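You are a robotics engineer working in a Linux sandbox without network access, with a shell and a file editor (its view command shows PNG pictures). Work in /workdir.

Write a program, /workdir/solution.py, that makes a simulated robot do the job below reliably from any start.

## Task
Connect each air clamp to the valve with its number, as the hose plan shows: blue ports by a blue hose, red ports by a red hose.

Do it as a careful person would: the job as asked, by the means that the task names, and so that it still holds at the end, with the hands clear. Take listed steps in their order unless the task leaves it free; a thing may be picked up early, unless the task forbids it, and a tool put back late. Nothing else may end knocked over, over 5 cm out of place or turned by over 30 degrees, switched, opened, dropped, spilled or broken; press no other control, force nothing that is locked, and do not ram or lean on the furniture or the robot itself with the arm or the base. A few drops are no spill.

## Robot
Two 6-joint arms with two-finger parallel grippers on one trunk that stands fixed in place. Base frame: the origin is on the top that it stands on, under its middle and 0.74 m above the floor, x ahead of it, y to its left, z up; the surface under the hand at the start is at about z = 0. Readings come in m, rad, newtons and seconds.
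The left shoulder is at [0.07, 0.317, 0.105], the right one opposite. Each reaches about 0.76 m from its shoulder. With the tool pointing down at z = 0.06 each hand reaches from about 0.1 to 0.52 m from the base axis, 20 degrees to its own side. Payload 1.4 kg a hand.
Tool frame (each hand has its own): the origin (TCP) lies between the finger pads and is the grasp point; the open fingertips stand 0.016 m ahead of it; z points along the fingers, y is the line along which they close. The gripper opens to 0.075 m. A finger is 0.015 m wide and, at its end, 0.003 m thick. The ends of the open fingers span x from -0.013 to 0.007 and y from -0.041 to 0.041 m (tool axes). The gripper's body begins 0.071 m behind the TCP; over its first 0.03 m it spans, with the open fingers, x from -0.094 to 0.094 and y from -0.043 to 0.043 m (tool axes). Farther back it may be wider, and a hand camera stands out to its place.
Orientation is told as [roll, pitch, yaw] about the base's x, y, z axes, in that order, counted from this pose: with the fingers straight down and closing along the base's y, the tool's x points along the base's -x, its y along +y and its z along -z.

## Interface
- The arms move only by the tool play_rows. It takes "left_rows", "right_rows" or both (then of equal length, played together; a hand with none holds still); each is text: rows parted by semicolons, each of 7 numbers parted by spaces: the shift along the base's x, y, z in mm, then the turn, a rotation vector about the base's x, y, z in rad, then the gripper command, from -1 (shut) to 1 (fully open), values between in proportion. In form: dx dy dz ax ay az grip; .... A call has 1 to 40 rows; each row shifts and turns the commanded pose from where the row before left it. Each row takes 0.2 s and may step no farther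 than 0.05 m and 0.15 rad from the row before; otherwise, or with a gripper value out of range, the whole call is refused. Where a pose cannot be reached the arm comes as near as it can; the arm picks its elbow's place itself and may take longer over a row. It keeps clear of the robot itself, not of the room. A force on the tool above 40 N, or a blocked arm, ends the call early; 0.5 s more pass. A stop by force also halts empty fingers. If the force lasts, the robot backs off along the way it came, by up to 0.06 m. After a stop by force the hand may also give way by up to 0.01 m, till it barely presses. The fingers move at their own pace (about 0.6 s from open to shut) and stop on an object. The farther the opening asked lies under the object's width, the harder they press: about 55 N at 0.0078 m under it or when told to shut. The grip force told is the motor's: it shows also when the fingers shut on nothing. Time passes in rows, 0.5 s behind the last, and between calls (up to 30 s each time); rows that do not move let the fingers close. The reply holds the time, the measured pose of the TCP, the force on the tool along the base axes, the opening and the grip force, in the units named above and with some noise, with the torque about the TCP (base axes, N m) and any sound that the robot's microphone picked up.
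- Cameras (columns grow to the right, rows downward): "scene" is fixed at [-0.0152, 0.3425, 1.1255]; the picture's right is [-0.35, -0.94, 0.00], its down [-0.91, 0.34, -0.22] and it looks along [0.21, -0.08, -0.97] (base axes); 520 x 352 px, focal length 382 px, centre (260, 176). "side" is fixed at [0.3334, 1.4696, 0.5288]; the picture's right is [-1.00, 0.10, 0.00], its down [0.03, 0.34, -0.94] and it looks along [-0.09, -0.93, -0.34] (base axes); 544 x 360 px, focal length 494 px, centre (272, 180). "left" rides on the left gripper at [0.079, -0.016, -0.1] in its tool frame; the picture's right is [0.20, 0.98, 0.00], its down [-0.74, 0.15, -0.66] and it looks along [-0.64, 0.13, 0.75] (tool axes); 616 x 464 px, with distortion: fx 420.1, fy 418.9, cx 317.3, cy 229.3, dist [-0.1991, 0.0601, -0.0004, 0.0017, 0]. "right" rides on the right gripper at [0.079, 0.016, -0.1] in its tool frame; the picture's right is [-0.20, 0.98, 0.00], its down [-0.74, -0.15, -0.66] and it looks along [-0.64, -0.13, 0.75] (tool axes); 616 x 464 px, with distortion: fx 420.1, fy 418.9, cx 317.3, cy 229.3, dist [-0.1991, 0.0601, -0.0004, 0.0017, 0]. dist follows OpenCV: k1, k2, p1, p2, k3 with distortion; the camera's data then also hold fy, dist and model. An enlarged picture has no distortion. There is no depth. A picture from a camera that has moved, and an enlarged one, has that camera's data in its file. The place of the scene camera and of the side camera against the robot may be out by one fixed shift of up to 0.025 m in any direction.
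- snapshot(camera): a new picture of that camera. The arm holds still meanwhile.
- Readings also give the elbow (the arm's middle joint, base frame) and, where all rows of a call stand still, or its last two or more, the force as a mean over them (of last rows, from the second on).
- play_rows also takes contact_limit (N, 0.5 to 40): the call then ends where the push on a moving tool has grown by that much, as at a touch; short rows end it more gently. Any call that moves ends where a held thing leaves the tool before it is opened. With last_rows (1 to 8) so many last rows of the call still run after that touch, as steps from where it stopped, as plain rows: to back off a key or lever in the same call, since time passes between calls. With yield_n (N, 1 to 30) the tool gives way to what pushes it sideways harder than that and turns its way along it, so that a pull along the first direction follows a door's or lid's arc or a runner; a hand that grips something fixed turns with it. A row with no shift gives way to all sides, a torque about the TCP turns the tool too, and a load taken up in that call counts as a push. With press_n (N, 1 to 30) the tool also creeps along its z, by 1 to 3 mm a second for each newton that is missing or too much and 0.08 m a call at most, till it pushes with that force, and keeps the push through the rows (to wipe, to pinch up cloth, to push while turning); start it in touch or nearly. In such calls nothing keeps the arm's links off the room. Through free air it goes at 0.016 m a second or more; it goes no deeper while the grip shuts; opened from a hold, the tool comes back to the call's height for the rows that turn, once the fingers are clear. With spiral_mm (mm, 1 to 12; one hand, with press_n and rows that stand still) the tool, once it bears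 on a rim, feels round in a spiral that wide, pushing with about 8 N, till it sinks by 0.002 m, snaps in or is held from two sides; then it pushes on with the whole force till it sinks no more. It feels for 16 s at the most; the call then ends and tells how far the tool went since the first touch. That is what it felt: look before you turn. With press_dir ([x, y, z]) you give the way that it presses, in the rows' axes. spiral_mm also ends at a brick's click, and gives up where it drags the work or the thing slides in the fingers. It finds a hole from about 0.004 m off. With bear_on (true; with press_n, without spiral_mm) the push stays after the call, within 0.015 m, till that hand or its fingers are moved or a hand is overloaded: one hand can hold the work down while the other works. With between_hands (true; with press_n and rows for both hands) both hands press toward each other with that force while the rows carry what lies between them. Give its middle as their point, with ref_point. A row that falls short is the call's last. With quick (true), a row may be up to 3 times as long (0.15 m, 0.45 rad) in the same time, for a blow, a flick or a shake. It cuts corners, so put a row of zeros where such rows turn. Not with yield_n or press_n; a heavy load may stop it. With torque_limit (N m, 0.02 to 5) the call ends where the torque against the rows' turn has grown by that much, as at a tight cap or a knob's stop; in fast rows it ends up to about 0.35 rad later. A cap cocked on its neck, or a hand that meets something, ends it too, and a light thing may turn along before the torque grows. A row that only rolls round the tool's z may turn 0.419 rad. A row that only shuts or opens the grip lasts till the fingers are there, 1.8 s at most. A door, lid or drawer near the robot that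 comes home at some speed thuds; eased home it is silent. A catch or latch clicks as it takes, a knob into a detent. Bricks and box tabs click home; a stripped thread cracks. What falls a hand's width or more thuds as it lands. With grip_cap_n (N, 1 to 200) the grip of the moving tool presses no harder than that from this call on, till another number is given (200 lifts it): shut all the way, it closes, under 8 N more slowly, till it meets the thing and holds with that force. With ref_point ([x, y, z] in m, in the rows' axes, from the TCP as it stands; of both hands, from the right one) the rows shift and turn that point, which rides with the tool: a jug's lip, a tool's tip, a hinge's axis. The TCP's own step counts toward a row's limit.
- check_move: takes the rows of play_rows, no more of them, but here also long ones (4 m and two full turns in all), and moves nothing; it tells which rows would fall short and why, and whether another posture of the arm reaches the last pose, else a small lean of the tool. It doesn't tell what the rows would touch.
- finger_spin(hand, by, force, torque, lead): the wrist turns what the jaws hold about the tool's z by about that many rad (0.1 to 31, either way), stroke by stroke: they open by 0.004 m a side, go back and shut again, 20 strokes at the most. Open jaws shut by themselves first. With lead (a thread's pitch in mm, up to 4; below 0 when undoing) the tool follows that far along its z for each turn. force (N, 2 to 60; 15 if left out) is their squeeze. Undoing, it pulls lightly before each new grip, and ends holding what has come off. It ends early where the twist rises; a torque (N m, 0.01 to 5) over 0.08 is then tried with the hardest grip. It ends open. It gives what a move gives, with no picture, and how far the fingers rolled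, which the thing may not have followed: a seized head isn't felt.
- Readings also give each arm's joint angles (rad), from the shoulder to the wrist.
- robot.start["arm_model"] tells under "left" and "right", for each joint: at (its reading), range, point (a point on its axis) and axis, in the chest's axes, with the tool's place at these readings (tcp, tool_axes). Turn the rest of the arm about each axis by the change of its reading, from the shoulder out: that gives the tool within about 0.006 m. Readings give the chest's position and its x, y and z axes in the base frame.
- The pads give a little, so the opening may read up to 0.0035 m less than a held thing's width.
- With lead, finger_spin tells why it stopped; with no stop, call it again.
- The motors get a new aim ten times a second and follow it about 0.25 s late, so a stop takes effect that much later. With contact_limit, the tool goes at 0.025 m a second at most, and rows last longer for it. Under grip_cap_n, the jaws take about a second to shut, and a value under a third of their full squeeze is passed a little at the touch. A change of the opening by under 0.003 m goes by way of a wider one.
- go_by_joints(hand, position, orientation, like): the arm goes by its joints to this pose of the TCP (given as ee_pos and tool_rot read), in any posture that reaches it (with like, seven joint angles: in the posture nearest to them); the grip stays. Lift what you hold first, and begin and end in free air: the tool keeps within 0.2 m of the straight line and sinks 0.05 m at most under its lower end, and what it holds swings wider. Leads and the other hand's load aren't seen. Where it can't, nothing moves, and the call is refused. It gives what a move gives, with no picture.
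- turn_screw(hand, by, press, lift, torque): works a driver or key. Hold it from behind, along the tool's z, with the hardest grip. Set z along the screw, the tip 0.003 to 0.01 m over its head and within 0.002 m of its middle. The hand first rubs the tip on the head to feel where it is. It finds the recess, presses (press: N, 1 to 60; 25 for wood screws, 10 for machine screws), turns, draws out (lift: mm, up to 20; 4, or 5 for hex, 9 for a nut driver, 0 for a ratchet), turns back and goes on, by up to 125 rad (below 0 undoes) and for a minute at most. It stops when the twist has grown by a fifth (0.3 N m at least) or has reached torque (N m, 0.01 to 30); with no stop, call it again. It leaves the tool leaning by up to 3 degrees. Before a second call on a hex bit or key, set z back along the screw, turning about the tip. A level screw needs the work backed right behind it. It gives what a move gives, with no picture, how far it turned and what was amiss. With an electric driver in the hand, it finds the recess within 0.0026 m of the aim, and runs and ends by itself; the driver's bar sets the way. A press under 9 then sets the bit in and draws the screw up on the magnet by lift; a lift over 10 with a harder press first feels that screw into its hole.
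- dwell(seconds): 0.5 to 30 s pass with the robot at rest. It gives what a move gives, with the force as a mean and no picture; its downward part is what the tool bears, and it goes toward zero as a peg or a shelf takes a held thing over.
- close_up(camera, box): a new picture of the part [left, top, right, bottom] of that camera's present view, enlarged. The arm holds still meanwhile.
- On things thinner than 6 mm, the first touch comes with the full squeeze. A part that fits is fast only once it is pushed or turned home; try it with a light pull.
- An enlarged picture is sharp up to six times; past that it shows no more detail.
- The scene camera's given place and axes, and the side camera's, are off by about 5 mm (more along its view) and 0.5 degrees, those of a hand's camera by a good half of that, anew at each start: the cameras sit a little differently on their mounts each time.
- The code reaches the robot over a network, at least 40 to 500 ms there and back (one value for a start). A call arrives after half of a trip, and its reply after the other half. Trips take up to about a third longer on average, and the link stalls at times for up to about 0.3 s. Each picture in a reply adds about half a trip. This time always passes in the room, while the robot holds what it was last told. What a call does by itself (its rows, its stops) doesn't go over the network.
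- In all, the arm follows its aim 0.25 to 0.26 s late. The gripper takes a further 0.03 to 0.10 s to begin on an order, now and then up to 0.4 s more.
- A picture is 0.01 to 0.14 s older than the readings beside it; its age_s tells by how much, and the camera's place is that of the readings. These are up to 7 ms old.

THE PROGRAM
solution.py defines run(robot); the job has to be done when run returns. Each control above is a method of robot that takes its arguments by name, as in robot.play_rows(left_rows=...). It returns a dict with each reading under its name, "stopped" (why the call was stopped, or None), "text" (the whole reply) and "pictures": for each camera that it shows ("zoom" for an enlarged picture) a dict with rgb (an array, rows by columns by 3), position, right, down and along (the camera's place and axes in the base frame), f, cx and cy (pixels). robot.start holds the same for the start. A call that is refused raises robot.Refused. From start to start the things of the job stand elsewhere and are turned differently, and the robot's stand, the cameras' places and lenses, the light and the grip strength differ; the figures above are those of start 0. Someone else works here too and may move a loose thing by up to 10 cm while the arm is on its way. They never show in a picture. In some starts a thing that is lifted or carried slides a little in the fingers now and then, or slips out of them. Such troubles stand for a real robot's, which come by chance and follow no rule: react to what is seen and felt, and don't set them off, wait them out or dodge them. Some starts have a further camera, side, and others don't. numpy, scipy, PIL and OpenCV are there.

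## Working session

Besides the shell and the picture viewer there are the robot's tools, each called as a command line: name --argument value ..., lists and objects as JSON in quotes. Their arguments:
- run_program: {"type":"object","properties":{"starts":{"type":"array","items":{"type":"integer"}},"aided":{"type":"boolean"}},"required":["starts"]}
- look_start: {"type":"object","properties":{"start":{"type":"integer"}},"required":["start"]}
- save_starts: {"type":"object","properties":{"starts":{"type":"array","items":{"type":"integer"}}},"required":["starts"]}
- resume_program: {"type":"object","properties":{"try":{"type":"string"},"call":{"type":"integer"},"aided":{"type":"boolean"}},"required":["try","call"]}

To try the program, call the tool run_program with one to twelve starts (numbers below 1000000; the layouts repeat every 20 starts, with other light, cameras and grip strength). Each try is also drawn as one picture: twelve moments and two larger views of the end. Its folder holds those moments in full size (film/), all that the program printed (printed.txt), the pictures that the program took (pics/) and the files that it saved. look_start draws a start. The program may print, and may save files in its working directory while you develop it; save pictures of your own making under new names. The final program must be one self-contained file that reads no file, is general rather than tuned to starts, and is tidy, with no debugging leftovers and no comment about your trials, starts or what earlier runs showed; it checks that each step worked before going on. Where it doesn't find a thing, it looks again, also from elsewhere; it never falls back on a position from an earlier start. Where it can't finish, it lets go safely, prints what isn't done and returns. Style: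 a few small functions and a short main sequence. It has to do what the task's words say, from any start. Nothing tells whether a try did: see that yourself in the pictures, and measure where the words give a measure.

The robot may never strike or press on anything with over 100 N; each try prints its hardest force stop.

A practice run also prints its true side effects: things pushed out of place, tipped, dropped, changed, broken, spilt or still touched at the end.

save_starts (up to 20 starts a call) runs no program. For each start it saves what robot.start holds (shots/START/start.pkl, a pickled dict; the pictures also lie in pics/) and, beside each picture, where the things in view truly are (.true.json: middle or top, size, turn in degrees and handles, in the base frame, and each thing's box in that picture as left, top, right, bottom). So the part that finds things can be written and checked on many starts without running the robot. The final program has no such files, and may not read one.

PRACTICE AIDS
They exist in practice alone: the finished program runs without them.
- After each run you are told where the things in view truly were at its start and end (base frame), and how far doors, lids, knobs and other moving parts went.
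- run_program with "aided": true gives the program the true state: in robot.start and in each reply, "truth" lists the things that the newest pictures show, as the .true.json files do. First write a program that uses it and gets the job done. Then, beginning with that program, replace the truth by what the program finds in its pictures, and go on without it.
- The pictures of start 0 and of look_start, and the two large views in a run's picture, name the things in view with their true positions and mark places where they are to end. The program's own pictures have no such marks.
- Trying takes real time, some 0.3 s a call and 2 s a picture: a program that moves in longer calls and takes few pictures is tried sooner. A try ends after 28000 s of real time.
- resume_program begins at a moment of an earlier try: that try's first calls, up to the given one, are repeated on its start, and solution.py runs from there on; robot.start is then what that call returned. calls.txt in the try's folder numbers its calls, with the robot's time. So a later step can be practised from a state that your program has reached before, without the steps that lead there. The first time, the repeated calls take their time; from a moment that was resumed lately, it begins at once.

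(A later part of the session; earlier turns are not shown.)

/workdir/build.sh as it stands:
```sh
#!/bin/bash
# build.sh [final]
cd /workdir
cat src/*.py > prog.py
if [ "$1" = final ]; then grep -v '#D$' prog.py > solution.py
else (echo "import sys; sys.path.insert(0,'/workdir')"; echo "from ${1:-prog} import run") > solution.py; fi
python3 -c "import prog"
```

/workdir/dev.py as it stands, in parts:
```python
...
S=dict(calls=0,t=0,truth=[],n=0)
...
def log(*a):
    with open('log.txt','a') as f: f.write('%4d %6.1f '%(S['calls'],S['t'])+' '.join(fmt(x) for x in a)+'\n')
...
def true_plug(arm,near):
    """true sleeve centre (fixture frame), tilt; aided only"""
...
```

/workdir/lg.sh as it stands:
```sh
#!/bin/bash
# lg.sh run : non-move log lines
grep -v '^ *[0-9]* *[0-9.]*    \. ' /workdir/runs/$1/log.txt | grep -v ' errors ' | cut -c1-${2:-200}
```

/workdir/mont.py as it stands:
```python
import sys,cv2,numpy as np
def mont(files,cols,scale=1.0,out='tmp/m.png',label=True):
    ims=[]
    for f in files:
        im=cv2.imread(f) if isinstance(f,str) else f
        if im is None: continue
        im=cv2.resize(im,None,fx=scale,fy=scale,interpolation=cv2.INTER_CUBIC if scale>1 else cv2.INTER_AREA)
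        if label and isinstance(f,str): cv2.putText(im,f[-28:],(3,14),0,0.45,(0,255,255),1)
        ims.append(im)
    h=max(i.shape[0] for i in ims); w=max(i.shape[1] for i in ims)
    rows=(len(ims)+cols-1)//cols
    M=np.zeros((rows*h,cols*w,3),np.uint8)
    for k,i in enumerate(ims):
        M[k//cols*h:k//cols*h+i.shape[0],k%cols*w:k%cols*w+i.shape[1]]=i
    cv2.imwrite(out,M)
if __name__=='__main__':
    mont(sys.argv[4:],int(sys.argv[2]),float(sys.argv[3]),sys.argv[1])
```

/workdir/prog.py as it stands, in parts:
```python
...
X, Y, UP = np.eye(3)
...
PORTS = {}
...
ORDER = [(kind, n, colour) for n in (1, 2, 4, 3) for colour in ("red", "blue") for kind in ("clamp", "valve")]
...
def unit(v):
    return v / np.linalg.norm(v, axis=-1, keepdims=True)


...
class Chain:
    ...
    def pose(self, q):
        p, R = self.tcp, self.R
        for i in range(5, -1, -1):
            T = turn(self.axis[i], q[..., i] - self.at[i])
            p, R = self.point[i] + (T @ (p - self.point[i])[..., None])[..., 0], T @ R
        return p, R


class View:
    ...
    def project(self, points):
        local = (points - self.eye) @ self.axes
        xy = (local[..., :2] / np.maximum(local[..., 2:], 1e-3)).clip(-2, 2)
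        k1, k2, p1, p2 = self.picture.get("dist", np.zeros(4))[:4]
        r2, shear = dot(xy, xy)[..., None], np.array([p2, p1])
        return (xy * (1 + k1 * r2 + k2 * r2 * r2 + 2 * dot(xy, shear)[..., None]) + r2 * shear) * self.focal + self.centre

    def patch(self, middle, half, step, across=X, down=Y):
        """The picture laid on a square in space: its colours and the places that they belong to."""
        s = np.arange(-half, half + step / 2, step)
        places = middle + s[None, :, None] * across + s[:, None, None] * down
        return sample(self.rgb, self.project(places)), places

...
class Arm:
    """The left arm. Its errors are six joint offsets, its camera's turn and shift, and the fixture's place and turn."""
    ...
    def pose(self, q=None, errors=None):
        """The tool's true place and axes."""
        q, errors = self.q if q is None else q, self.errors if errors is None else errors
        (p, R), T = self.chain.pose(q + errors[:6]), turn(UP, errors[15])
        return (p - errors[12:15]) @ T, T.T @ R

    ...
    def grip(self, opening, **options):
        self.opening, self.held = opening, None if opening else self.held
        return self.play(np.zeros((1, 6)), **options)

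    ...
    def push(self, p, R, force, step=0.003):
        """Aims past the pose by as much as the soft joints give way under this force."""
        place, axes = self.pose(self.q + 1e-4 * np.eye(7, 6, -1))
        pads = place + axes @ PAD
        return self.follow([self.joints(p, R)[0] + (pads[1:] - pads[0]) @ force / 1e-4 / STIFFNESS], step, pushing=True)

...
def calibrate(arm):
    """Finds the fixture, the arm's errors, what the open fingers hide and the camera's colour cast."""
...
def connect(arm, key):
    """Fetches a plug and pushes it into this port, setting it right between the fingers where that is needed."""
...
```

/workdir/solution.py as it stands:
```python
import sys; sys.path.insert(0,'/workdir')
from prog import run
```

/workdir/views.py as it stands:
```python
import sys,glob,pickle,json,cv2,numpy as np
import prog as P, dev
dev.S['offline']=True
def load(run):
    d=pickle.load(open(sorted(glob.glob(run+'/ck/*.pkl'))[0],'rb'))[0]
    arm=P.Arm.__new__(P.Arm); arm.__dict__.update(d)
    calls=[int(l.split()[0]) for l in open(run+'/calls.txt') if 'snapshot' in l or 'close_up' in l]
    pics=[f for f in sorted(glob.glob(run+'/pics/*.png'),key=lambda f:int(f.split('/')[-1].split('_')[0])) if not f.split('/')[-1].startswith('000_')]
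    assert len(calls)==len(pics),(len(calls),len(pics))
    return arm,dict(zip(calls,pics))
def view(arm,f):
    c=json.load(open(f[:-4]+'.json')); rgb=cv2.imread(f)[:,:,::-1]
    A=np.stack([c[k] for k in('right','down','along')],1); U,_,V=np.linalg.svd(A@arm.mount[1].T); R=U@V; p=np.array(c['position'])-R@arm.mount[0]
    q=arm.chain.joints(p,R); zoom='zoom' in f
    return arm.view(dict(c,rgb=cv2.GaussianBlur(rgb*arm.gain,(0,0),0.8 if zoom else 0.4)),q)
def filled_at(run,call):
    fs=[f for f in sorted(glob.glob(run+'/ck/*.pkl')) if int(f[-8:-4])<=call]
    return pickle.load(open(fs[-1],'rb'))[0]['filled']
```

```bash
cd /workdir && ls runs/041_start212/dbg | grep -E 'top|sceneW|sideW' | tail -12; python3 mont.py /tmp/m.png 3 0.9 runs/041_start212/dbg/0254_fit.jpg runs/041_start212/dbg/0254_ring.jpg runs/041_start226/dbg/0673_fit.jpg runs/041_start211/dbg/0480_fit.jpg runs/041_start226/dbg/0197_fit.jpg runs/041_start222/dbg/0864_fit.jpg
```

```text
0642_sideW.jpg
0643_sceneW.jpg
0853_sideW.jpg
0854_sceneW.jpg
0932_top.jpg
0934_top.jpg
0936_top.jpg
0938_top.jpg
0940_top.jpg
0942_top.jpg
0945_sideW.jpg
0946_sceneW.jpg
```

View /tmp/m.png

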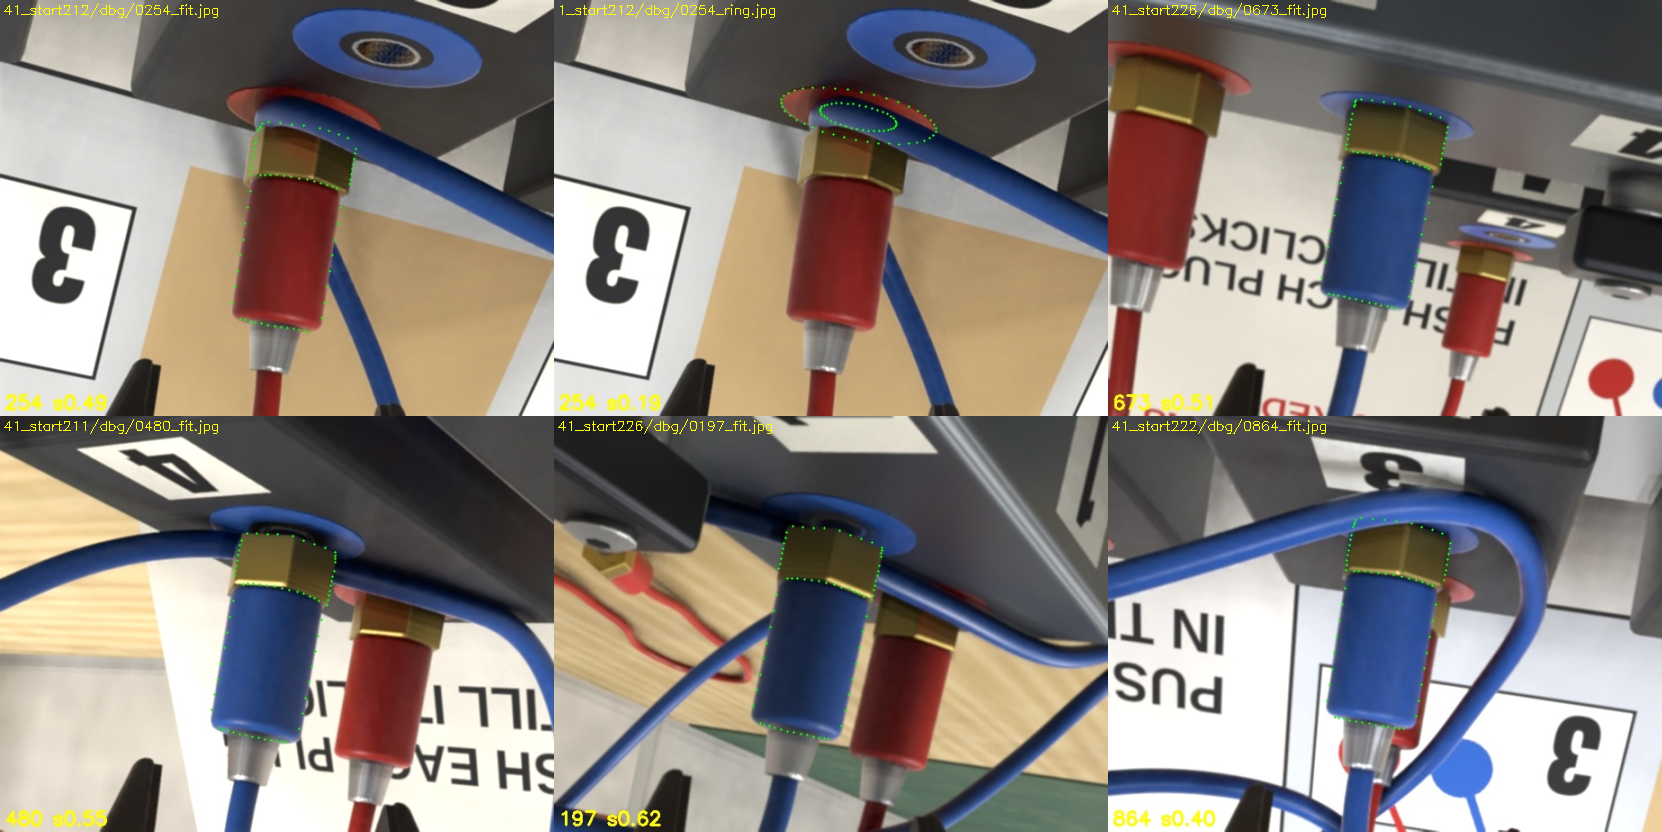

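View /workdir/runs/041_start226/film.png

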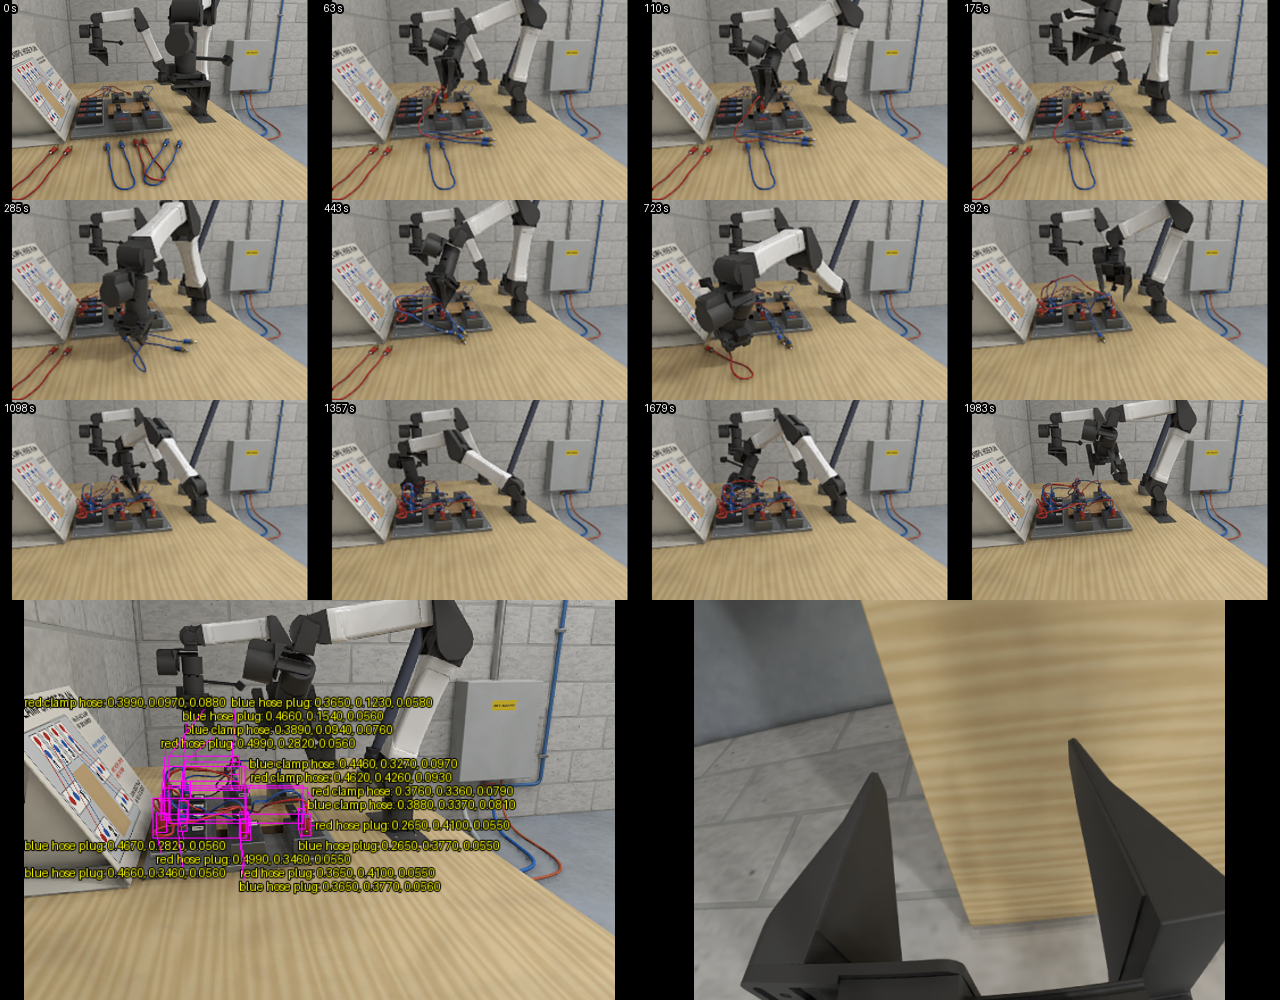

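```bash
cd /workdir && for s in 218 222 226 210 215; do echo $s; grep -B14 MISSED runs/041_start$s/log.txt | grep ' ring ' | awk '{printf "%s ", $1} END {print ""}'; done
```

```text
218
315 329 342 505 593 
222
231 422 435 448 460 627 638 648 659 669 
226
53 64 75 262 273 283 295 
210
223 266 402 
215
175 500 
```

```bash
cd /workdir && f(){ s=$1; shift; for c in "$@"; do printf "runs/041_start$s/dbg/%04d_ring.jpg " $c; done; }; python3 mont.py /tmp/m.png 5 0.6 $(f 218 315 329 342 505 593) $(f 222 231 422 448 627 659) $(f 226 53 75 262 283) $(f 210 223 266 402) $(f 215 175 500) $(f 212 244)
```

```text
(no output)
```

View /tmp/m.png

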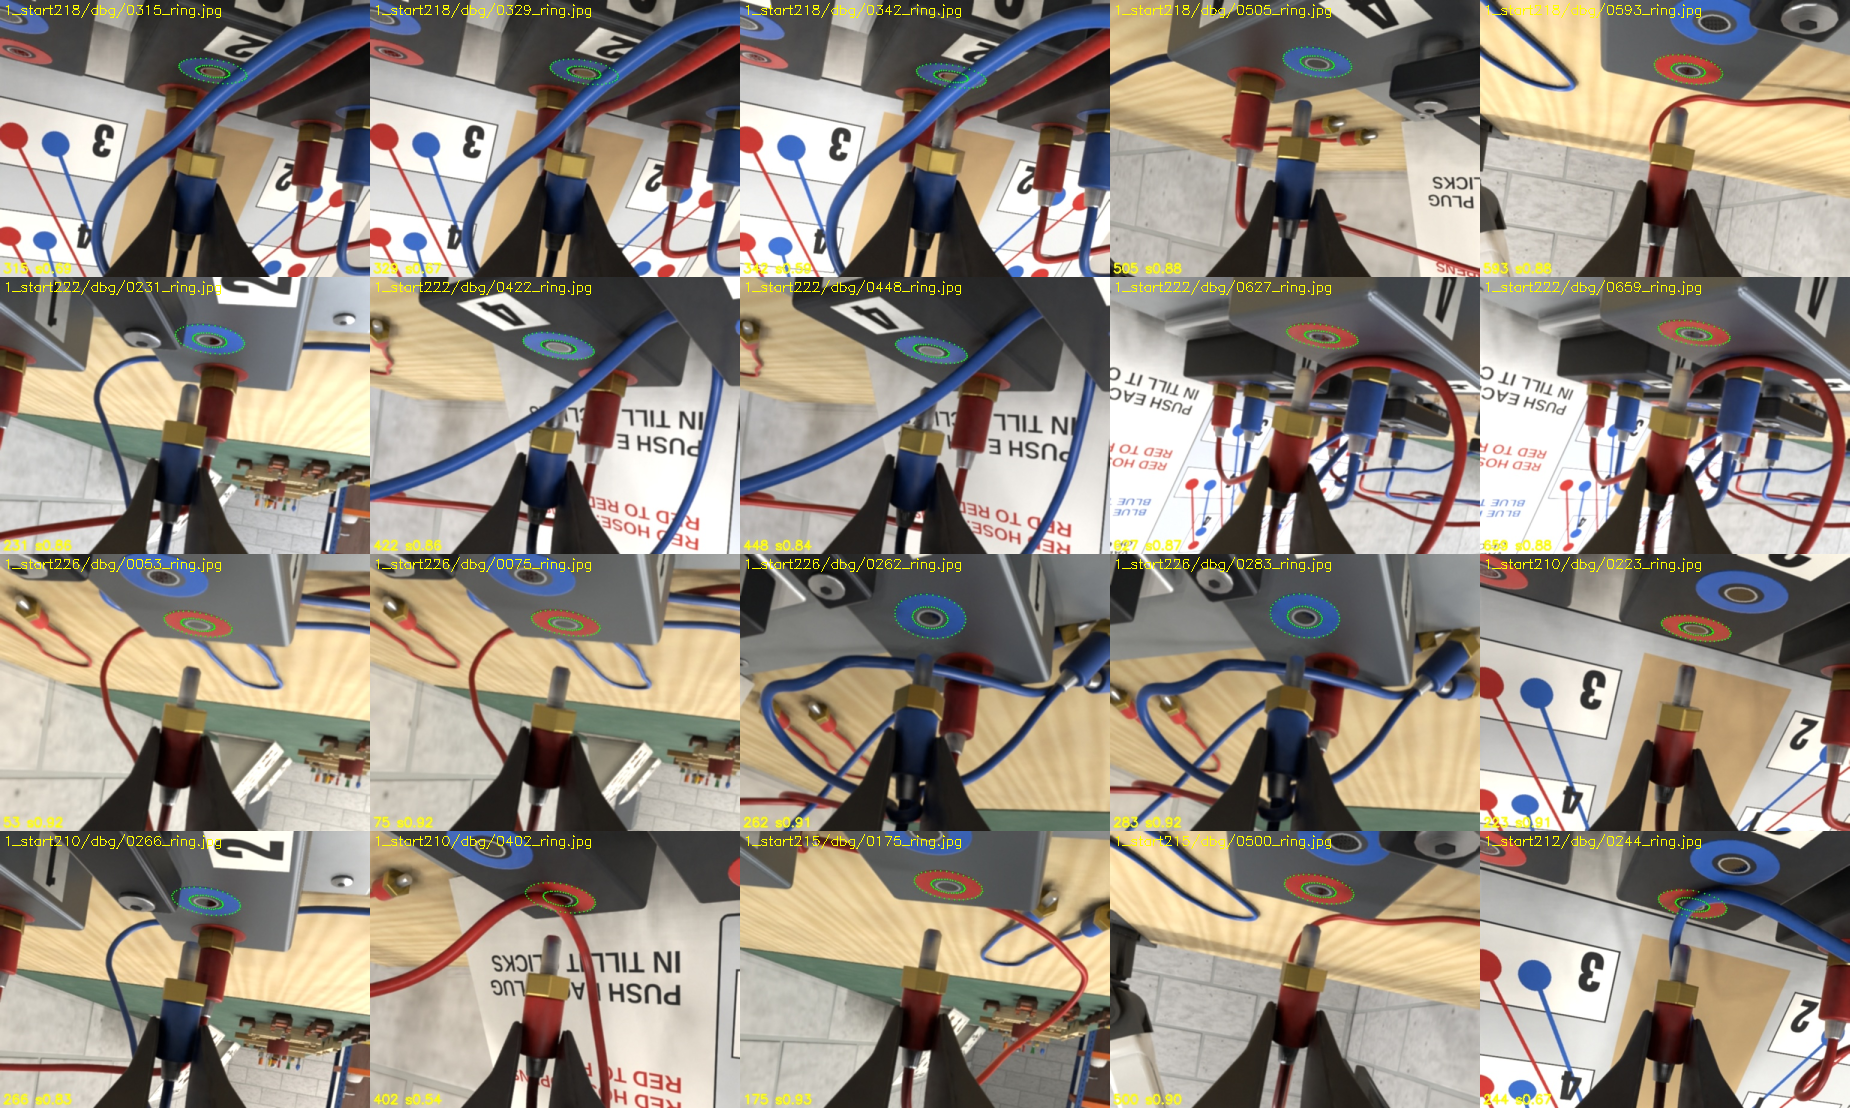

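```bash
cd /workdir && ./lg.sh 041_start226 150 | awk '$1>=28 && $1<=97' | grep -v ' standing'; echo; ./lg.sh 041_start222 150 | awk '$1>=418 && $1<=486' 
```

```text
  33   67.7 held [-1.5  0.3 12.6] phi 67 was 68 support 0.91 
  33   67.7 ring ('clamp', 1, 'red') h-115 b-55 [ 0.69  0.48 -0.48] 0.92
  37   73.3 before [-0.75 -0.86  6.44] tilt 13 soft 15
  38   74.8 near [-0.59  0.91  1.24]
  39   76.8 caught [ 1.19  1.94 -1.05]
  40   78.3 press 9 [ 2.52  1.96 -2.67]
  42   81.7 pivot [ 0.46  1.35 -1.08]
  45   85.0 held [-2.1  0.6 13.1] phi 63 was 55 support 0.78 
  45   85.0 straight [ 5.05  3.74 -2.41]
  45   85.0 MISSED missed
  48   89.0 held [-2.2  0.7 13.3] phi 63 was 63 support 0.81 
  53   94.8 held [-2.3  0.6 13.5] phi 64 was 63 support 0.92 
  53   94.8 ring ('clamp', 1, 'red') h-115 b-55 [ 0.26  0.59 -0.56] 0.92
  54   97.1 before [-0.99  0.58  6.19] tilt 8 soft 15
  55   98.6 near [-1.23  0.53 -0.67]
  56  100.5 caught [-1.23  0.31 -1.89]
  57  102.1 press 9 [-1.82  0.46 -5.22]
  57  102.1 MISSED missed
  60  104.9 held [-2.3  0.7 13.4] phi 63 was 63 support 0.81 
  64  109.5 held [-2.3  0.6 13.5] phi 64 was 63 support 0.92 
  64  109.5 ring ('clamp', 1, 'red') h-115 b-55 [ 0.28  0.55 -0.25] 0.92
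  66  113.0 before [-1.27 -0.76  6.28] tilt 8 soft 15
  67  114.5 near [-0.4   0.88 -1.04]
  68  116.3 caught [-0.67  1.22 -2.43]
  69  117.9 press 9 [-1.81  2.52 -3.75]
  69  117.9 MISSED missed
  72  120.9 held [-2.3  0.7 13.4] phi 63 was 63 support 0.83 
  75  124.2 held [-2.3  0.6 13.6] phi 64 was 63 support 0.91 
  75  124.2 ring ('clamp', 1, 'red') h-115 b-55 [ 0.65  0.03 -0.69] 0.92
  76  126.5 before [-1.17 -0.34  6.77] tilt 8 soft 15
  77  128.0 near [-0.17 -0.55 -0.82]
  78  129.9 caught [-0.45 -0.22 -2.19]
  79  131.4 press 9 [-0.76 -0.2  -3.59]
  79  131.4 MISSED missed
  82  134.2 held [-2.3  0.7 13.4] phi 63 was 63 support 0.83 
  85  139.4 held [-2.2  0.5 13.3] phi 64 was 63 support 0.94 
  85  139.4 ring ('clamp', 1, 'red') h-115 b-55 [ 0.7   0.03 -0.55] 0.92
  87  142.7 before [-1.04  0.29  5.49] tilt 8 soft 15
  88  144.2 near [-0.89 -1.49  0.08]
  89  146.1 caught [-1.15  0.04 -2.35]
  90  147.7 press 9 [-0.56  0.62 -6.07]
  91  150.0 press 16 0 0 [  1.6   4.6 -17.1] set()
  92  151.5 press 21 0 0 [  2.4   5.3 -19.3] set()
  93  152.8 press 24 -2 0 [  4.5   4.9 -22.8] {'snap'}
  97  157.3 ===== ('valve', 1, 'red')

 418  680.4 held [ 1.6  0.7 10.9] phi 65 was 78 support 0.78 
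 422  689.1 held [ 1.7  0.5 11.2] phi 66 was 65 support 0.82 
 422  689.1 ring ('valve', 4, 'blue') h135 b-55 [-4.17 -0.67  1.23] 0.86
 426  693.4 before [-0.57 -0.64  6.84] tilt 10 soft 15
 427  694.9 near [-1.09 -0.49 -0.6 ]
 428  697.2 caught [-0.79 -0.36 -2.11]
 429  698.6 press 9 [-1.04 -0.24 -4.89]
 429  698.6 MISSED missed
 432  701.0 held [ 1.6  1.2 10.7] phi 63 was 65 support 0.70 
 435  703.4 held [ 1.5  0.5 11.3] phi 65 was 65 support 0.79 
 435  703.4 ring ('valve', 4, 'blue') h135 b-55 [-3.54  1.41  0.98] 0.86
 438  707.0 before [-0.74  0.07  5.69] tilt 10 soft 15
 439  708.2 near [0.3  0.56 0.64]
 440  710.4 caught [ 0.87 -0.49 -1.11]
 441  711.9 press 9 [ 1.51 -0.46 -3.  ]
 441  711.9 MISSED missed
 444  714.2 held [ 1.2  0.9 11.6] phi 64 was 65 support 0.78 
 448  717.6 held [ 1.   0.7 11.8] phi 64 was 65 support 0.84 
 448  717.6 ring ('valve', 4, 'blue') h135 b-55 [-3.81  0.07  1.51] 0.84
 450  720.2 before [-0.14  0.21  5.76] tilt 10 soft 15
 451  721.4 near [-0.49  0.18 -0.37]
 452  723.6 caught [ 0.5  -0.01 -1.83]
 453  725.1 press 9 [ 1.49 -0.33 -3.72]
 453  725.1 MISSED missed
 456  727.4 held [ 0.9  0.9 11.9] phi 63 was 65 support 0.79 
 460  730.9 held [ 1.   0.8 11.9] phi 64 was 65 support 0.84 
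 460  730.9 ring ('valve', 4, 'blue') h135 b-55 [-3.98 -0.18  1.51] 0.86
 462  733.4 before [-0.7   0.13  5.11] tilt 10 soft 15
 463  734.6 near [-0.18  0.83  0.44]
 464  736.8 caught [ 1.32  0.69 -1.65]
 465  738.3 press 9 [ 2.61  0.11 -3.15]
 465  738.3 MISSED missed
 468  740.6 held [ 0.9  0.9 11.9] phi 63 was 65 support 0.79 
 473  747.6 held [ 1.1  0.6 11.8] phi 62 was 65 support 0.63 
 473  747.6 ring ('valve', 4, 'blue') h135 b-55 [-3.29  1.36  1.64] 0.86
 475  750.2 before [-0.41 -0.09  5.81] tilt 10 soft 15
 476  751.5 near [ 0.17 -0.5  -0.75]
 477  753.7 caught [-0.21 -0.95 -2.48]
 478  755.2 press 9 [-0.27 -1.11 -6.71]
 479  758.0 press 16 0 0 [  3.   -5.7 -21.6] set()
 480  759.7 press 21 0 0 [  3.5  -6.8 -23.7] set()
 481  761.0 press 24 -2 0 [  5.2  -7.  -27.1] set()
 482  762.0 press 24 2 3 [  4.5  -5.9 -27.6] {'snap'}
 486  766.2 standing ('valve', 4, 'blue') [ 0.74 -0.22  0.51] 0.61
 486  766.2 ===== ('clamp', 3, 'red')
```

```bash
cd /workdir && ./lg.sh 041_start222 130 | awk '$1>=620 && $1<=700' | grep -v ' near\| held'; echo; ./lg.sh 041_start226 130 | awk '$1>=255 && $1<=329'| grep -v ' near' 
```

```text
 623 1013.6 ring ('clamp', 4, 'red') h170 b-60 [-5.94 -1.08  3.94] 0.14
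 627 1020.2 ring ('clamp', 4, 'red') h-140 b-57 [-1.71  1.76  1.67] 0.87
 629 1022.6 before [-0.   -0.03  6.11] tilt 8 soft 15
 631 1025.3 caught [ 0.79  0.87 -1.38]
 632 1026.4 press 9 [ 1.24  0.77 -2.63]
 632 1026.4 MISSED missed
 638 1031.3 ring ('clamp', 4, 'red') h-140 b-57 [-2.1   2.11  1.22] 0.89
 639 1032.9 before [-0.75  0.77  5.75] tilt 8 soft 15
 641 1035.6 caught [-0.91  0.1  -1.46]
 642 1036.6 press 9 [-0.62  0.1  -2.49]
 642 1036.6 MISSED missed
 648 1041.3 ring ('clamp', 4, 'red') h-140 b-57 [-2.98  0.83  1.18] 0.89
 649 1043.0 before [-1.39 -0.21  5.64] tilt 8 soft 15
 651 1045.7 caught [ 0.64 -0.2  -1.51]
 652 1046.7 press 9 [ 1.35 -0.75 -2.47]
 652 1046.7 MISSED missed
 659 1053.9 ring ('clamp', 4, 'red') h-140 b-57 [-2.94  0.05  1.01] 0.88
 660 1055.5 before [-0.31  0.18  4.98] tilt 8 soft 15
 662 1058.2 caught [ 0.2  -0.06 -1.03]
 663 1059.3 press 9 [ 0.6  -0.58 -2.12]
 663 1059.3 MISSED missed
 669 1064.1 ring ('clamp', 4, 'red') h-140 b-57 [-1.8   2.31  1.84] 0.88
 670 1065.8 before [-0.82 -0.18  7.  ] tilt 8 soft 15
 672 1068.7 caught [-1.51 -0.48 -2.04]
 673 1069.8 press 9 [-1.01 -0.8  -3.31]
 673 1069.8 MISSED missed
 679 1074.7 ring ('clamp', 4, 'red') h-140 b-57 [-1.91  1.75  1.21] 0.90
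 680 1076.3 before [-1.22  0.06  5.42] tilt 8 soft 15
 682 1079.0 caught [-0.76 -0.51 -1.93]
 683 1080.1 press 9 [-1.35 -0.69 -5.51]
 684 1082.1 press 16 0 0 [ -1.2   0.6 -14.1] set()
 685 1083.4 press 21 0 0 [ -0.6   0.9 -17.8] set()
 686 1084.4 press 24 -2 0 [  1.    0.7 -19.2] set()
 687 1085.6 press 24 2 3 [ -1.7   2.1 -19.5] set()
 688 1086.6 press 24 1 -3 [ -0.5  -0.4 -20. ] set()
 690 1087.9 gap ('clamp', 4, 'red') [2.19 0.92 1.93] 0.22
 690 1087.9 MISSED stuck
 693 1090.5 FAILED ('clamp', 4, 'red') the plug did not click in
 698 1100.7 set down [  48.8 -319.5   21.5] h-130 [-0.12  0.37  0.66]
 700 1103.0 ===== ('clamp', 4, 'red')

 255  440.9 press 24 2 3 [  0.2   2.7 -12.8] {'pop'}
 256  440.9 gap ('clamp', 1, 'blue') [-0.81  0.65  2.1 ] 0.33
 256  440.9 MISSED stuck
 259  444.6 held [ 2.9 -0.1 13.9] phi 39 was 41 support 0.52 
 262  449.8 held [ 3.1 -0.1 13.5] phi 41 was 41 support 0.56 
 262  449.8 ring ('clamp', 1, 'blue') h-125 b-37 [ 0.55  0.57 -0.03] 0.91
 264  453.2 before [-0.51 -0.11  4.91] tilt 4 soft 15
 266  456.6 caught [ 1.08 -1.29 -1.05]
 267  457.9 press 9 [ 1.94 -1.78 -2.04]
 267  457.9 MISSED missed
 270  460.5 held [ 3.2 -0.1 13.3] phi 39 was 41 support 0.62 
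 273  464.1 held [ 3.5 -0.2 12.7] phi 39 was 41 support 0.55 
 273  464.1 ring ('clamp', 1, 'blue') h-125 b-37 [ 0.09  1.56 -0.6 ] 0.91
 274  466.4 before [-0.98  0.09  6.4 ] tilt 4 soft 15
 276  469.9 caught [-0.59 -0.37 -0.87]
 277  471.2 press 9 [-0.39  0.45 -1.89]
 277  471.2 MISSED missed
 280  474.0 held [ 3.6 -0.2 12.6] phi 39 was 41 support 0.63 
 283  477.4 held [ 3.5 -0.2 12.8] phi 41 was 41 support 0.62 
 283  477.4 ring ('clamp', 1, 'blue') h-120 b-38 [ 0.15  1.52 -0.55] 0.92
 285  480.9 before [-0.94  0.52  5.34] tilt 4 soft 15
 287  484.4 caught [-0.02  0.16 -0.66]
 288  485.7 press 9 [-0.08  0.66 -1.53]
 288  485.7 MISSED missed
 291  488.3 held [ 3.7 -0.2 12.4] phi 40 was 41 support 0.58 
 295  494.6 held [ 3.7 -0.2 12.4] phi 40 was 41 support 0.66 
 295  494.6 ring ('clamp', 1, 'blue') h-120 b-38 [ 0.3   0.14 -0.4 ] 0.92
 297  498.0 before [-0.8  -0.07  5.49] tilt 4 soft 15
 299  501.4 caught [ 0.09  1.09 -0.56]
 300  502.8 press 9 [-0.01  0.91 -1.55]
 300  502.8 MISSED missed
 303  505.5 held [ 3.7 -0.2 12.4] phi 38 was 41 support 0.58 
 306  509.1 held [ 3.8 -0.2 12.2] phi 38 was 38 support 0.65 
 306  509.1 ring ('clamp', 1, 'blue') h-115 b-35 [-0.04  1.13 -0.39] 0.91
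 308  512.5 before [-0.26 -0.51  5.28] tilt 3 soft 15
 310  515.8 caught [-1.44 -0.01 -3.23]
 311  517.1 press 9 [-0.57 -0.23 -6.53]
 312  519.2 press 16 0 0 [  2.4   2.7 -17.9] {'pop', 'snap'}
 316  523.3 standing ('clamp', 1, 'blue') [ 0.5   1.47 -0.7 ] 0.37
 329  546.1 inspected 3
 329  546.1 ===== ('valve', 1, 'blue')
```

```bash
cd /workdir && cat > crop.py <<'EOF'
"""crop.py run key from [to]: crops round a port in all later pictures"""
import sys,numpy as np,cv2
from views import *
run='runs/'+sys.argv[1]; k=sys.argv[2]; key=({'c':'clamp','v':'valve'}[k[0]],int(k[1]),{'r':'red','b':'blue'}[k[2]])
arm,pics=load(run); ims=[]
for c,f in pics.items():
    if c<int(sys.argv[3]) or c>int(sys.argv[4]): continue
    j=json.load(open(f[:-4]+'.json'))
    if np.linalg.norm(np.array(j['position'])-[0,0.34,1.12])<0.2 or j['position'][1]>1: continue
    v=view(arm,f); pt=P.PORTS[key]+0.012*P.UP; u=v.project(pt); H,W=v.rgb.shape[:2]
    if not(20<u[0]<W-20 and 20<u[1]<H-20) or (pt-v.eye)@v.axes[:,2]<0.03: continue
    d=P.unit(pt-v.eye); a=P.unit(np.cross(d,P.UP)); dn=np.cross(d,a)
    im=v.patch(pt,0.03,0.00025,a,dn)[0]; im=(im*1.3).clip(0,255).astype(np.uint8).copy()
    cv2.putText(im,'%d d%.0f'%(c,1000*np.linalg.norm(pt-v.eye)),(3,15),0,0.5,(255,255,0),1); ims.append((v.focal[0]/np.linalg.norm(pt-v.eye),c,im))
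ims=[i[2] for i in sorted(sorted(ims,key=lambda i:-i[0])[:int(sys.argv[5]) if len(sys.argv)>5 else 21],key=lambda i:i[1])]
while len(ims)%7: ims.append(0*ims[0])
cv2.imwrite('/tmp/m.png',np.vstack([np.hstack(ims[i:i+7]) for i in range(0,len(ims),7)])[:,:,::-1])
EOF
python3 crop.py 041_start226 c4b 672 1100
```

```text
(no output)
```

View /tmp/m.png

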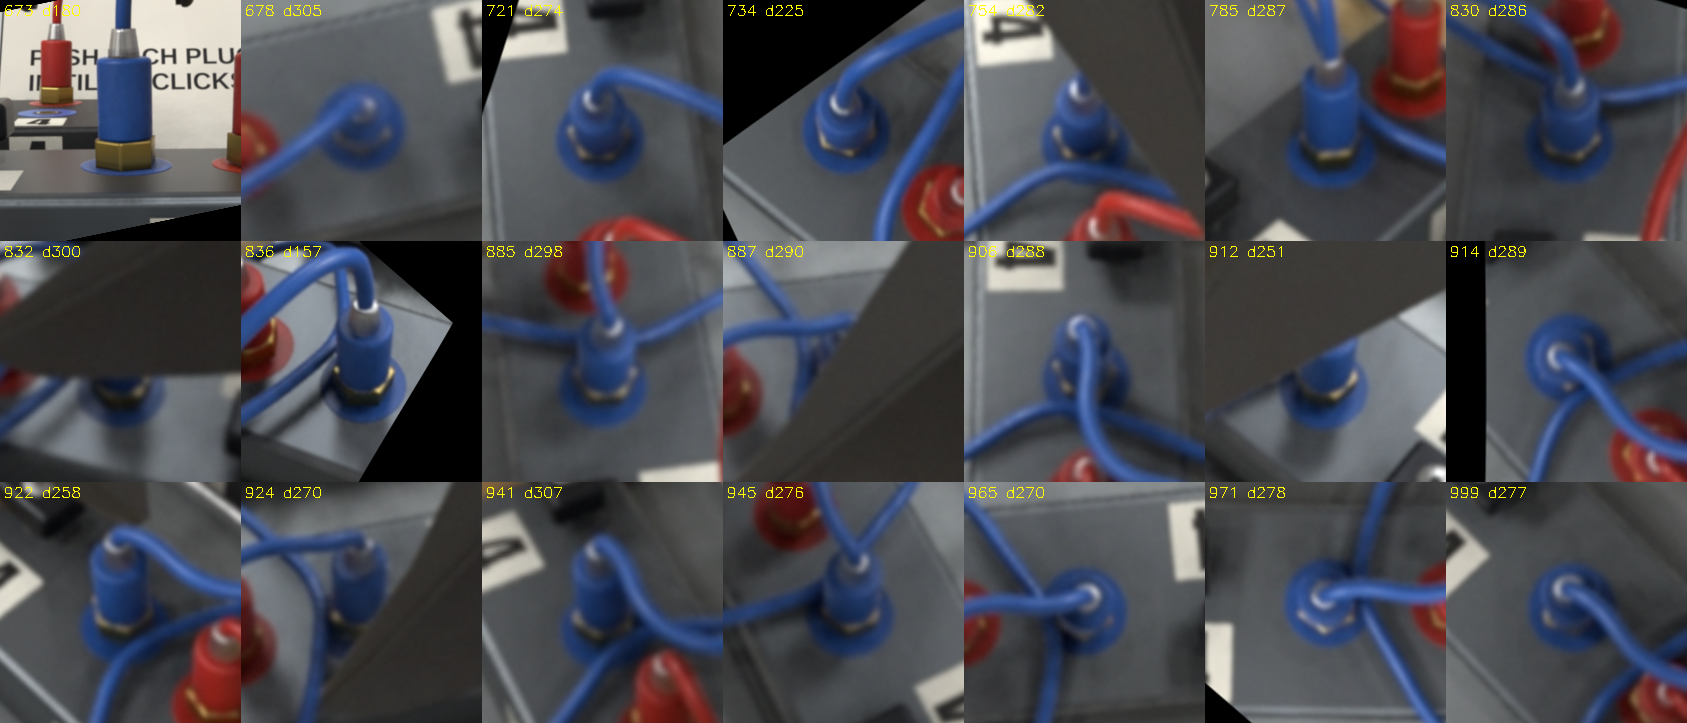

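```bash
cd /workdir && cat > exp_latch.py <<'EOF'
import prog as P, dev, numpy as np
from prog import *
def run(robot):
    dev.S["cams"]=robot.start["pictures"]; dev.S['aided']=True
    arm=Arm(robot); calibrate(arm); key=ORDER[0]
    class Done(Exception): pass
    def tz():
        return dev.true_plug(arm,PORTS[key]+0.012*UP)
    def hook(arm,R):
        p=arm.pose()[0]; arm.heard=set()
        dev.log('X start',tz())
        for f in (2,4,6,8,10,12,14,16,18,20,22,24):
            r=arm.push(p,R,f*UP,step=0.002)
            dev.log('X pull',f,r['left_force'],(arm.pose()[0]-p)*1000,arm.heard,tz())
            if 'pop' in arm.heard: break
        arm.heard=set()
        for f in (0,2,4,6,8,10,12,14,16,18,20,22,24):
            r=arm.push(p,R,-f*UP,step=0.002)
            dev.log('X push',f,r['left_force'],(arm.pose()[0]-p)*1000,arm.heard,tz())
            if 'snap' in arm.heard: break
        arm.push(p,R,0*UP)
        arm.grip(0.026); dev.log('X end',tz())
        raise Done
    P.back_off=hook
    try: connect(arm,key)
    except Done: pass
EOF
./build.sh exp_latch; cat solution.py
```

```text
import sys; sys.path.insert(0,'/workdir')
from exp_latch import run
```

run_program --starts '[210,215]' --aided true

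```text
start 210: the program ran to its end; ended at 119 s after 82 calls; force stops 0; side effects: none; picture: runs/043_start210/film.png
truly, at the start (base frame, m): blue clamp hose middle [0.147, 0.605, 0.003]; blue hose plug middle [0.142, 0.49, 0.007], turned -173.0 degrees; blue hose plug middle [0.182, 0.495, 0.007], turned -173.0 degrees; red clamp hose middle [0.286, 0.599, 0.003]; red hose plug middle [0.262, 0.487, 0.007], turned 178.0 degrees; red hose plug middle [0.302, 0.486, 0.007], turned 178.0 degrees; blue clamp hose middle [0.358, 0.643, 0.003]; blue hose plug middle [0.38, 0.53, 0.007], turned -159.0 degrees; blue hose plug middle [0.417, 0.544, 0.007], turned -159.0 degrees; red clamp hose middle [0.546, 0.615, 0.003]; red hose plug middle [0.545, 0.501, 0.007], turned -170.0 degrees; red hose plug middle [0.584, 0.507, 0.007], turned -170.0 degrees; blue clamp hose middle [0.175, -0.141, 0.003]; blue hose plug middle [0.177, -0.027, 0.007], turned -11.0 degrees; blue hose plug middle [0.216, -0.034, 0.007], turned -11.0 degrees; red clamp hose middle [0.338, -0.105, 0.003]
truly, at the end (base frame, m): blue clamp hose middle [0.147, 0.605, 0.003]; blue hose plug middle [0.142, 0.49, 0.007], turned -173.0 degrees; blue hose plug middle [0.182, 0.495, 0.007], turned -173.0 degrees; red clamp hose middle [0.378, 0.503, 0.031]; red hose plug middle [0.261, 0.483, 0.007], turned -75.0 degrees; red hose plug middle [0.367, 0.398, 0.052], turned 31.0 degrees; blue clamp hose middle [0.358, 0.643, 0.003]; blue hose plug middle [0.38, 0.53, 0.007], turned -159.0 degrees; blue hose plug middle [0.417, 0.544, 0.007], turned -159.0 degrees; red clamp hose middle [0.546, 0.615, 0.003]; red hose plug middle [0.545, 0.501, 0.007], turned -170.0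 degrees; red hose plug middle [0.584, 0.507, 0.007], turned -170.0 degrees; blue clamp hose middle [0.175, -0.141, 0.003]; blue hose plug middle [0.177, -0.027, 0.007], turned -11.0 degrees; blue hose plug middle [0.216, -0.034, 0.007], turned -11.0 degrees; red clamp hose middle [0.338, -0.105, 0.003]

start 215: the program ran to its end; ended at 135 s after 101 calls; force stops 0; side effects: none; picture: runs/043_start215/film.png
truly, at the start (base frame, m): blue clamp hose middle [0.247, 0.643, 0.003]; blue hose plug middle [0.196, 0.541, 0.007], turned 164.0 degrees; blue hose plug middle [0.235, 0.529, 0.007], turned 164.0 degrees; red clamp hose middle [0.324, 0.629, 0.003]; red hose plug middle [0.307, 0.516, 0.007], turned -179.0 degrees; red hose plug middle [0.347, 0.517, 0.007], turned -179.0 degrees; blue clamp hose middle [0.39, 0.609, 0.003]; blue hose plug middle [0.388, 0.494, 0.007], turned -171.0 degrees; blue hose plug middle [0.427, 0.501, 0.007], turned -171.0 degrees; red clamp hose middle [0.469, 0.634, 0.003]; red hose plug middle [0.497, 0.523, 0.007], turned -156.0 degrees; red hose plug middle [0.533, 0.539, 0.007], turned -156.0 degrees; blue clamp hose middle [0.191, -0.051, 0.003]; blue hose plug middle [0.123, 0.041, 0.007], turned 26.0 degrees; blue hose plug middle [0.159, 0.059, 0.007], turned 26.0 degrees; red clamp hose middle [0.402, -0.139, 0.004]
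truly, at the end (base frame, m): blue clamp hose middle [0.247, 0.643, 0.003]; blue hose plug middle [0.196, 0.541, 0.007], turned 164.0 degrees; blue hose plug middle [0.235, 0.529, 0.007], turned 164.0 degrees; red clamp hose middle [0.412, 0.505, 0.02]; red hose plug middle [0.302, 0.504, 0.008], turned -94.0 degrees; red hose plug middle [0.341, 0.447, 0.031], turned -10.0 degrees; blue clamp hose middle [0.39, 0.609, 0.003]; blue hose plug middle [0.388, 0.494, 0.007], turned -171.0 degrees; blue hose plug middle [0.427, 0.501, 0.007], turned -171.0 degrees; red clamp hose middle [0.469, 0.634, 0.003]; red hose plug middle [0.497, 0.523, 0.007], turned -155.0 degrees; red hose plug middle [0.533, 0.539, 0.007], turned -156.0 degrees; blue clamp hose middle [0.191, -0.051, 0.003]; blue hose plug middle [0.123, 0.041, 0.007], turned 26.0 degrees; blue hose plug middle [0.159, 0.059, 0.007], turned 26.0 degrees; red clamp hose middle [0.402, -0.139, 0.004]
```

```bash
cd /workdir && grep -h ' X ' runs/043*/log.txt | cut -c1-150
```

```text
  33   67.3 X start [ 10.1 158.   52.8] tilt 6
  35   69.3 X pull 2 [-3.7, -0.8, -0.8] [0.7  0.31 0.58] set() [ 10.1 158.   52.8] tilt 7
  37   71.0 X pull 4 [-2.4, -0.5, -2.0] [ 1.41 -0.96  1.07] set() [ 10.1 158.   52.8] tilt 7
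  39   72.7 X pull 6 [-1.1, -0.3, -6.6] [ 1.6  -0.17  1.57] set() [ 10.1 158.   52.8] tilt 7
  41   74.4 X pull 8 [1.4, -1.0, -7.7] [ 2.   -0.57  2.17] set() [ 10.1 158.   52.8] tilt 7
  43   76.0 X pull 10 [0.1, -0.8, -11.3] [ 1.98 -0.27  2.76] set() [ 10.1 158.   52.8] tilt 7
  45   77.7 X pull 12 [-1.7, 0.4, -12.2] [ 2.38 -0.47  3.15] set() [ 10.1 158.   53.8] tilt 7
  47   79.4 X pull 14 [-2.7, -2.1, -12.8] [2.77 0.33 3.56] set() [ 10.1 158.   53.8] tilt 7
  49   81.0 X pull 16 [-2.8, -1.2, -15.1] [2.85 0.53 5.05] set() [ 10.1 158.   54.8] tilt 7
  51   82.7 X pull 18 [-4.5, -3.5, -11.4] [ 3.25 -0.07  6.55] set() [ 10.1 158.   56.8] tilt 7
  53   84.4 X pull 20 [0.3, -0.4, -1.9] [28.1 12.1 41.9] {'pop'} [ 41.2 172.   97.8] tilt 9
  55   91.7 X push 0 [-2.4, -0.3, 7.8] [10.1  4.7 11. ] set() [ 20.2 164.   65.8] tilt 5
  57   93.4 X push 2 [-1.7, -1.1, 11.8] [ 9.8  5.5 10.1] set() [ 20.2 164.   64.8] tilt 5
  59   95.0 X push 4 [-2.3, -0.4, 12.9] [9.29 5.7  9.69] set() [ 21.2 165.   64.8] tilt 5
  61   96.7 X push 6 [-2.0, -1.8, 14.8] [8.59 6.2  7.88] set() [ 21.2 165.   64.8] tilt 5
  63   98.4 X push 8 [-0.1, 0.8, 14.5] [8.1  6.59 6.89] set() [ 21.2 166.   64.8] tilt 5
  65  100.1 X push 10 [-0.6, -2.0, 16.5] [7.91 7.09 5.7 ] set() [ 21.2 166.   64.8] tilt 5
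  67  101.8 X push 12 [-0.5, -0.5, 18.2] [7.32 6.99 4.51] set() [ 21.2 166.   64.8] tilt 5
  69  103.4 X push 14 [0.8, 0.8, 18.2] [6.34 6.79 3.23] set() [ 21.2 167.   64.8] tilt 5
  71  104.9 X push 16 [-1.4, 0.1, 21.6] [5.76 5.8  2.03] set() [ 21.2 167.   64.8] tilt 5
  73  106.6 X push 18 [-2.0, -1.3, 25.0] [5.15 7.68 1.24] set() [ 21.2 167.   64.8] tilt 5
  75  108.3 X push 20 [0.2, -1.1, 26.8] [4.85 7.78 0.94] set() [ 21.2 167.   64.8] tilt 5
  77  110.0 X push 22 [-3.2, 0.2, 29.5] [4.75 7.77 0.55] set() [ 21.2 168.   64.8] tilt 5
  79  111.7 X push 24 [-2.2, -0.6, 32.3] [ 4.35  7.56 -0.16] set() [ 21.2 168.   64.8] tilt 4
  82  118.9 X end [ 11.1 144.   49.8] tilt 90
  48   80.8 X start [  6.4 161.8  57.2] tilt 8
  50   83.4 X pull 2 [3.3, 1.8, -5.0] [-0.68  0.57  0.54] set() [  6.4 162.8  57.2] tilt 8
  52   84.8 X pull 4 [3.7, 3.7, -6.5] [-0.38  0.38  0.93] set() [  6.4 162.8  57.2] tilt 8
  54   86.3 X pull 6 [5.3, 1.7, -10.5] [-0.26  0.49  1.54] set() [  6.4 162.8  57.2] tilt 8
  56   87.8 X pull 8 [1.9, 4.7, -12.6] [-0.16  0.59  1.94] set() [  6.4 162.8  57.2] tilt 8
  58   89.3 X pull 10 [-4.3, -3.6, -2.0] [-0.83  1.53  7.97] set() [  6.4 161.8  64.2] tilt 9
  60   90.9 X pull 12 [-0.1, 0.0, -0.7] [13.5  9.3 24.6] set() [ 21.3 171.   83.2] tilt 14
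  62   92.8 X pull 14 [1.0, 0.6, 0.0] [20.1 11.2 33.2] set() [ 28.2 173.   91.2] tilt 16
  64   94.5 X pull 16 [0.3, 0.4, -0.4] [24.3 13.2 38.9] set() [ 32.2 176.1  97.2] tilt 17
  66   96.2 X pull 18 [1.2, -1.4, -0.2] [27.7 14.2 44.9] set() [ 36.2 177.2 104.2] tilt 19
  68   97.8 X pull 20 [-1.0, 0.8, -1.5] [30.9 15.1 50. ] set() [ 39.2 178.2 109.2] tilt 21
  70   99.5 X pull 22 [1.2, 0.2, -1.5] [36.4 16.8 57.9] set() [ 45.1 180.3 118.2] tilt 23
  72  101.3 X pull 24 [-1.1, 0.5, -1.1] [41.6 17.9 65.8] set() [ 50.1 181.3 126.2] tilt 25
  74  110.2 X push 0 [0.0, -0.2, 2.5] [4.6  4.42 8.52] set() [ 12.3 165.8  66.2] tilt 10
  76  111.7 X push 2 [-0.1, -1.7, 7.1] [4.29 4.42 7.32] set() [ 12.3 165.8  66.2] tilt 10
  78  113.1 X push 4 [0.7, -2.9, 9.0] [4.57 4.03 6.8 ] set() [ 12.3 165.8  66.2] tilt 11
  80  114.6 X push 6 [0.4, -0.3, 10.1] [4.37 4.12 6.4 ] set() [ 12.3 165.8  66.2] tilt 11
  82  116.0 X push 8 [-0.2, -1.8, 15.2] [3.66 4.42 5.4 ] set() [ 12.3 166.8  66.2] tilt 11
  84  117.5 X push 10 [0.8, -0.1, 13.9] [2.95 4.03 4.97] set() [ 12.3 166.8  66.2] tilt 11
  86  119.0 X push 12 [-1.0, -3.7, 18.2] [2.73 4.93 3.87] set() [ 13.3 166.9  66.2] tilt 11
  88  120.5 X push 14 [0.0, -0.3, 16.6] [2.41 4.92 2.46] set() [ 12.3 167.8  66.2] tilt 11
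  90  122.0 X push 16 [-0.2, 0.9, 16.4] [2.2  4.91 1.57] set() [ 12.3 167.8  66.2] tilt 11
  92  123.4 X push 18 [0.0, 0.7, 20.6] [ 0.29  4.38 -0.93] set() [ 12.3 167.8  66.2] tilt 11
  94  124.9 X push 20 [-0.6, -1.1, 22.1] [-0.03  4.88 -1.15] set() [ 12.3 167.8  66.2] tilt 11
  96  126.3 X push 22 [-0.6, -0.8, 25.8] [-0.14  4.59 -1.66] set() [ 12.3 167.8  66.2] tilt 12
  98  127.8 X push 24 [-1.1, -1.8, 27.3] [-0.15  5.3  -2.26] set() [ 12.3 168.8  66.2] tilt 12
 101  134.2 X end [-17.1 201.5  30.2] tilt 134
```

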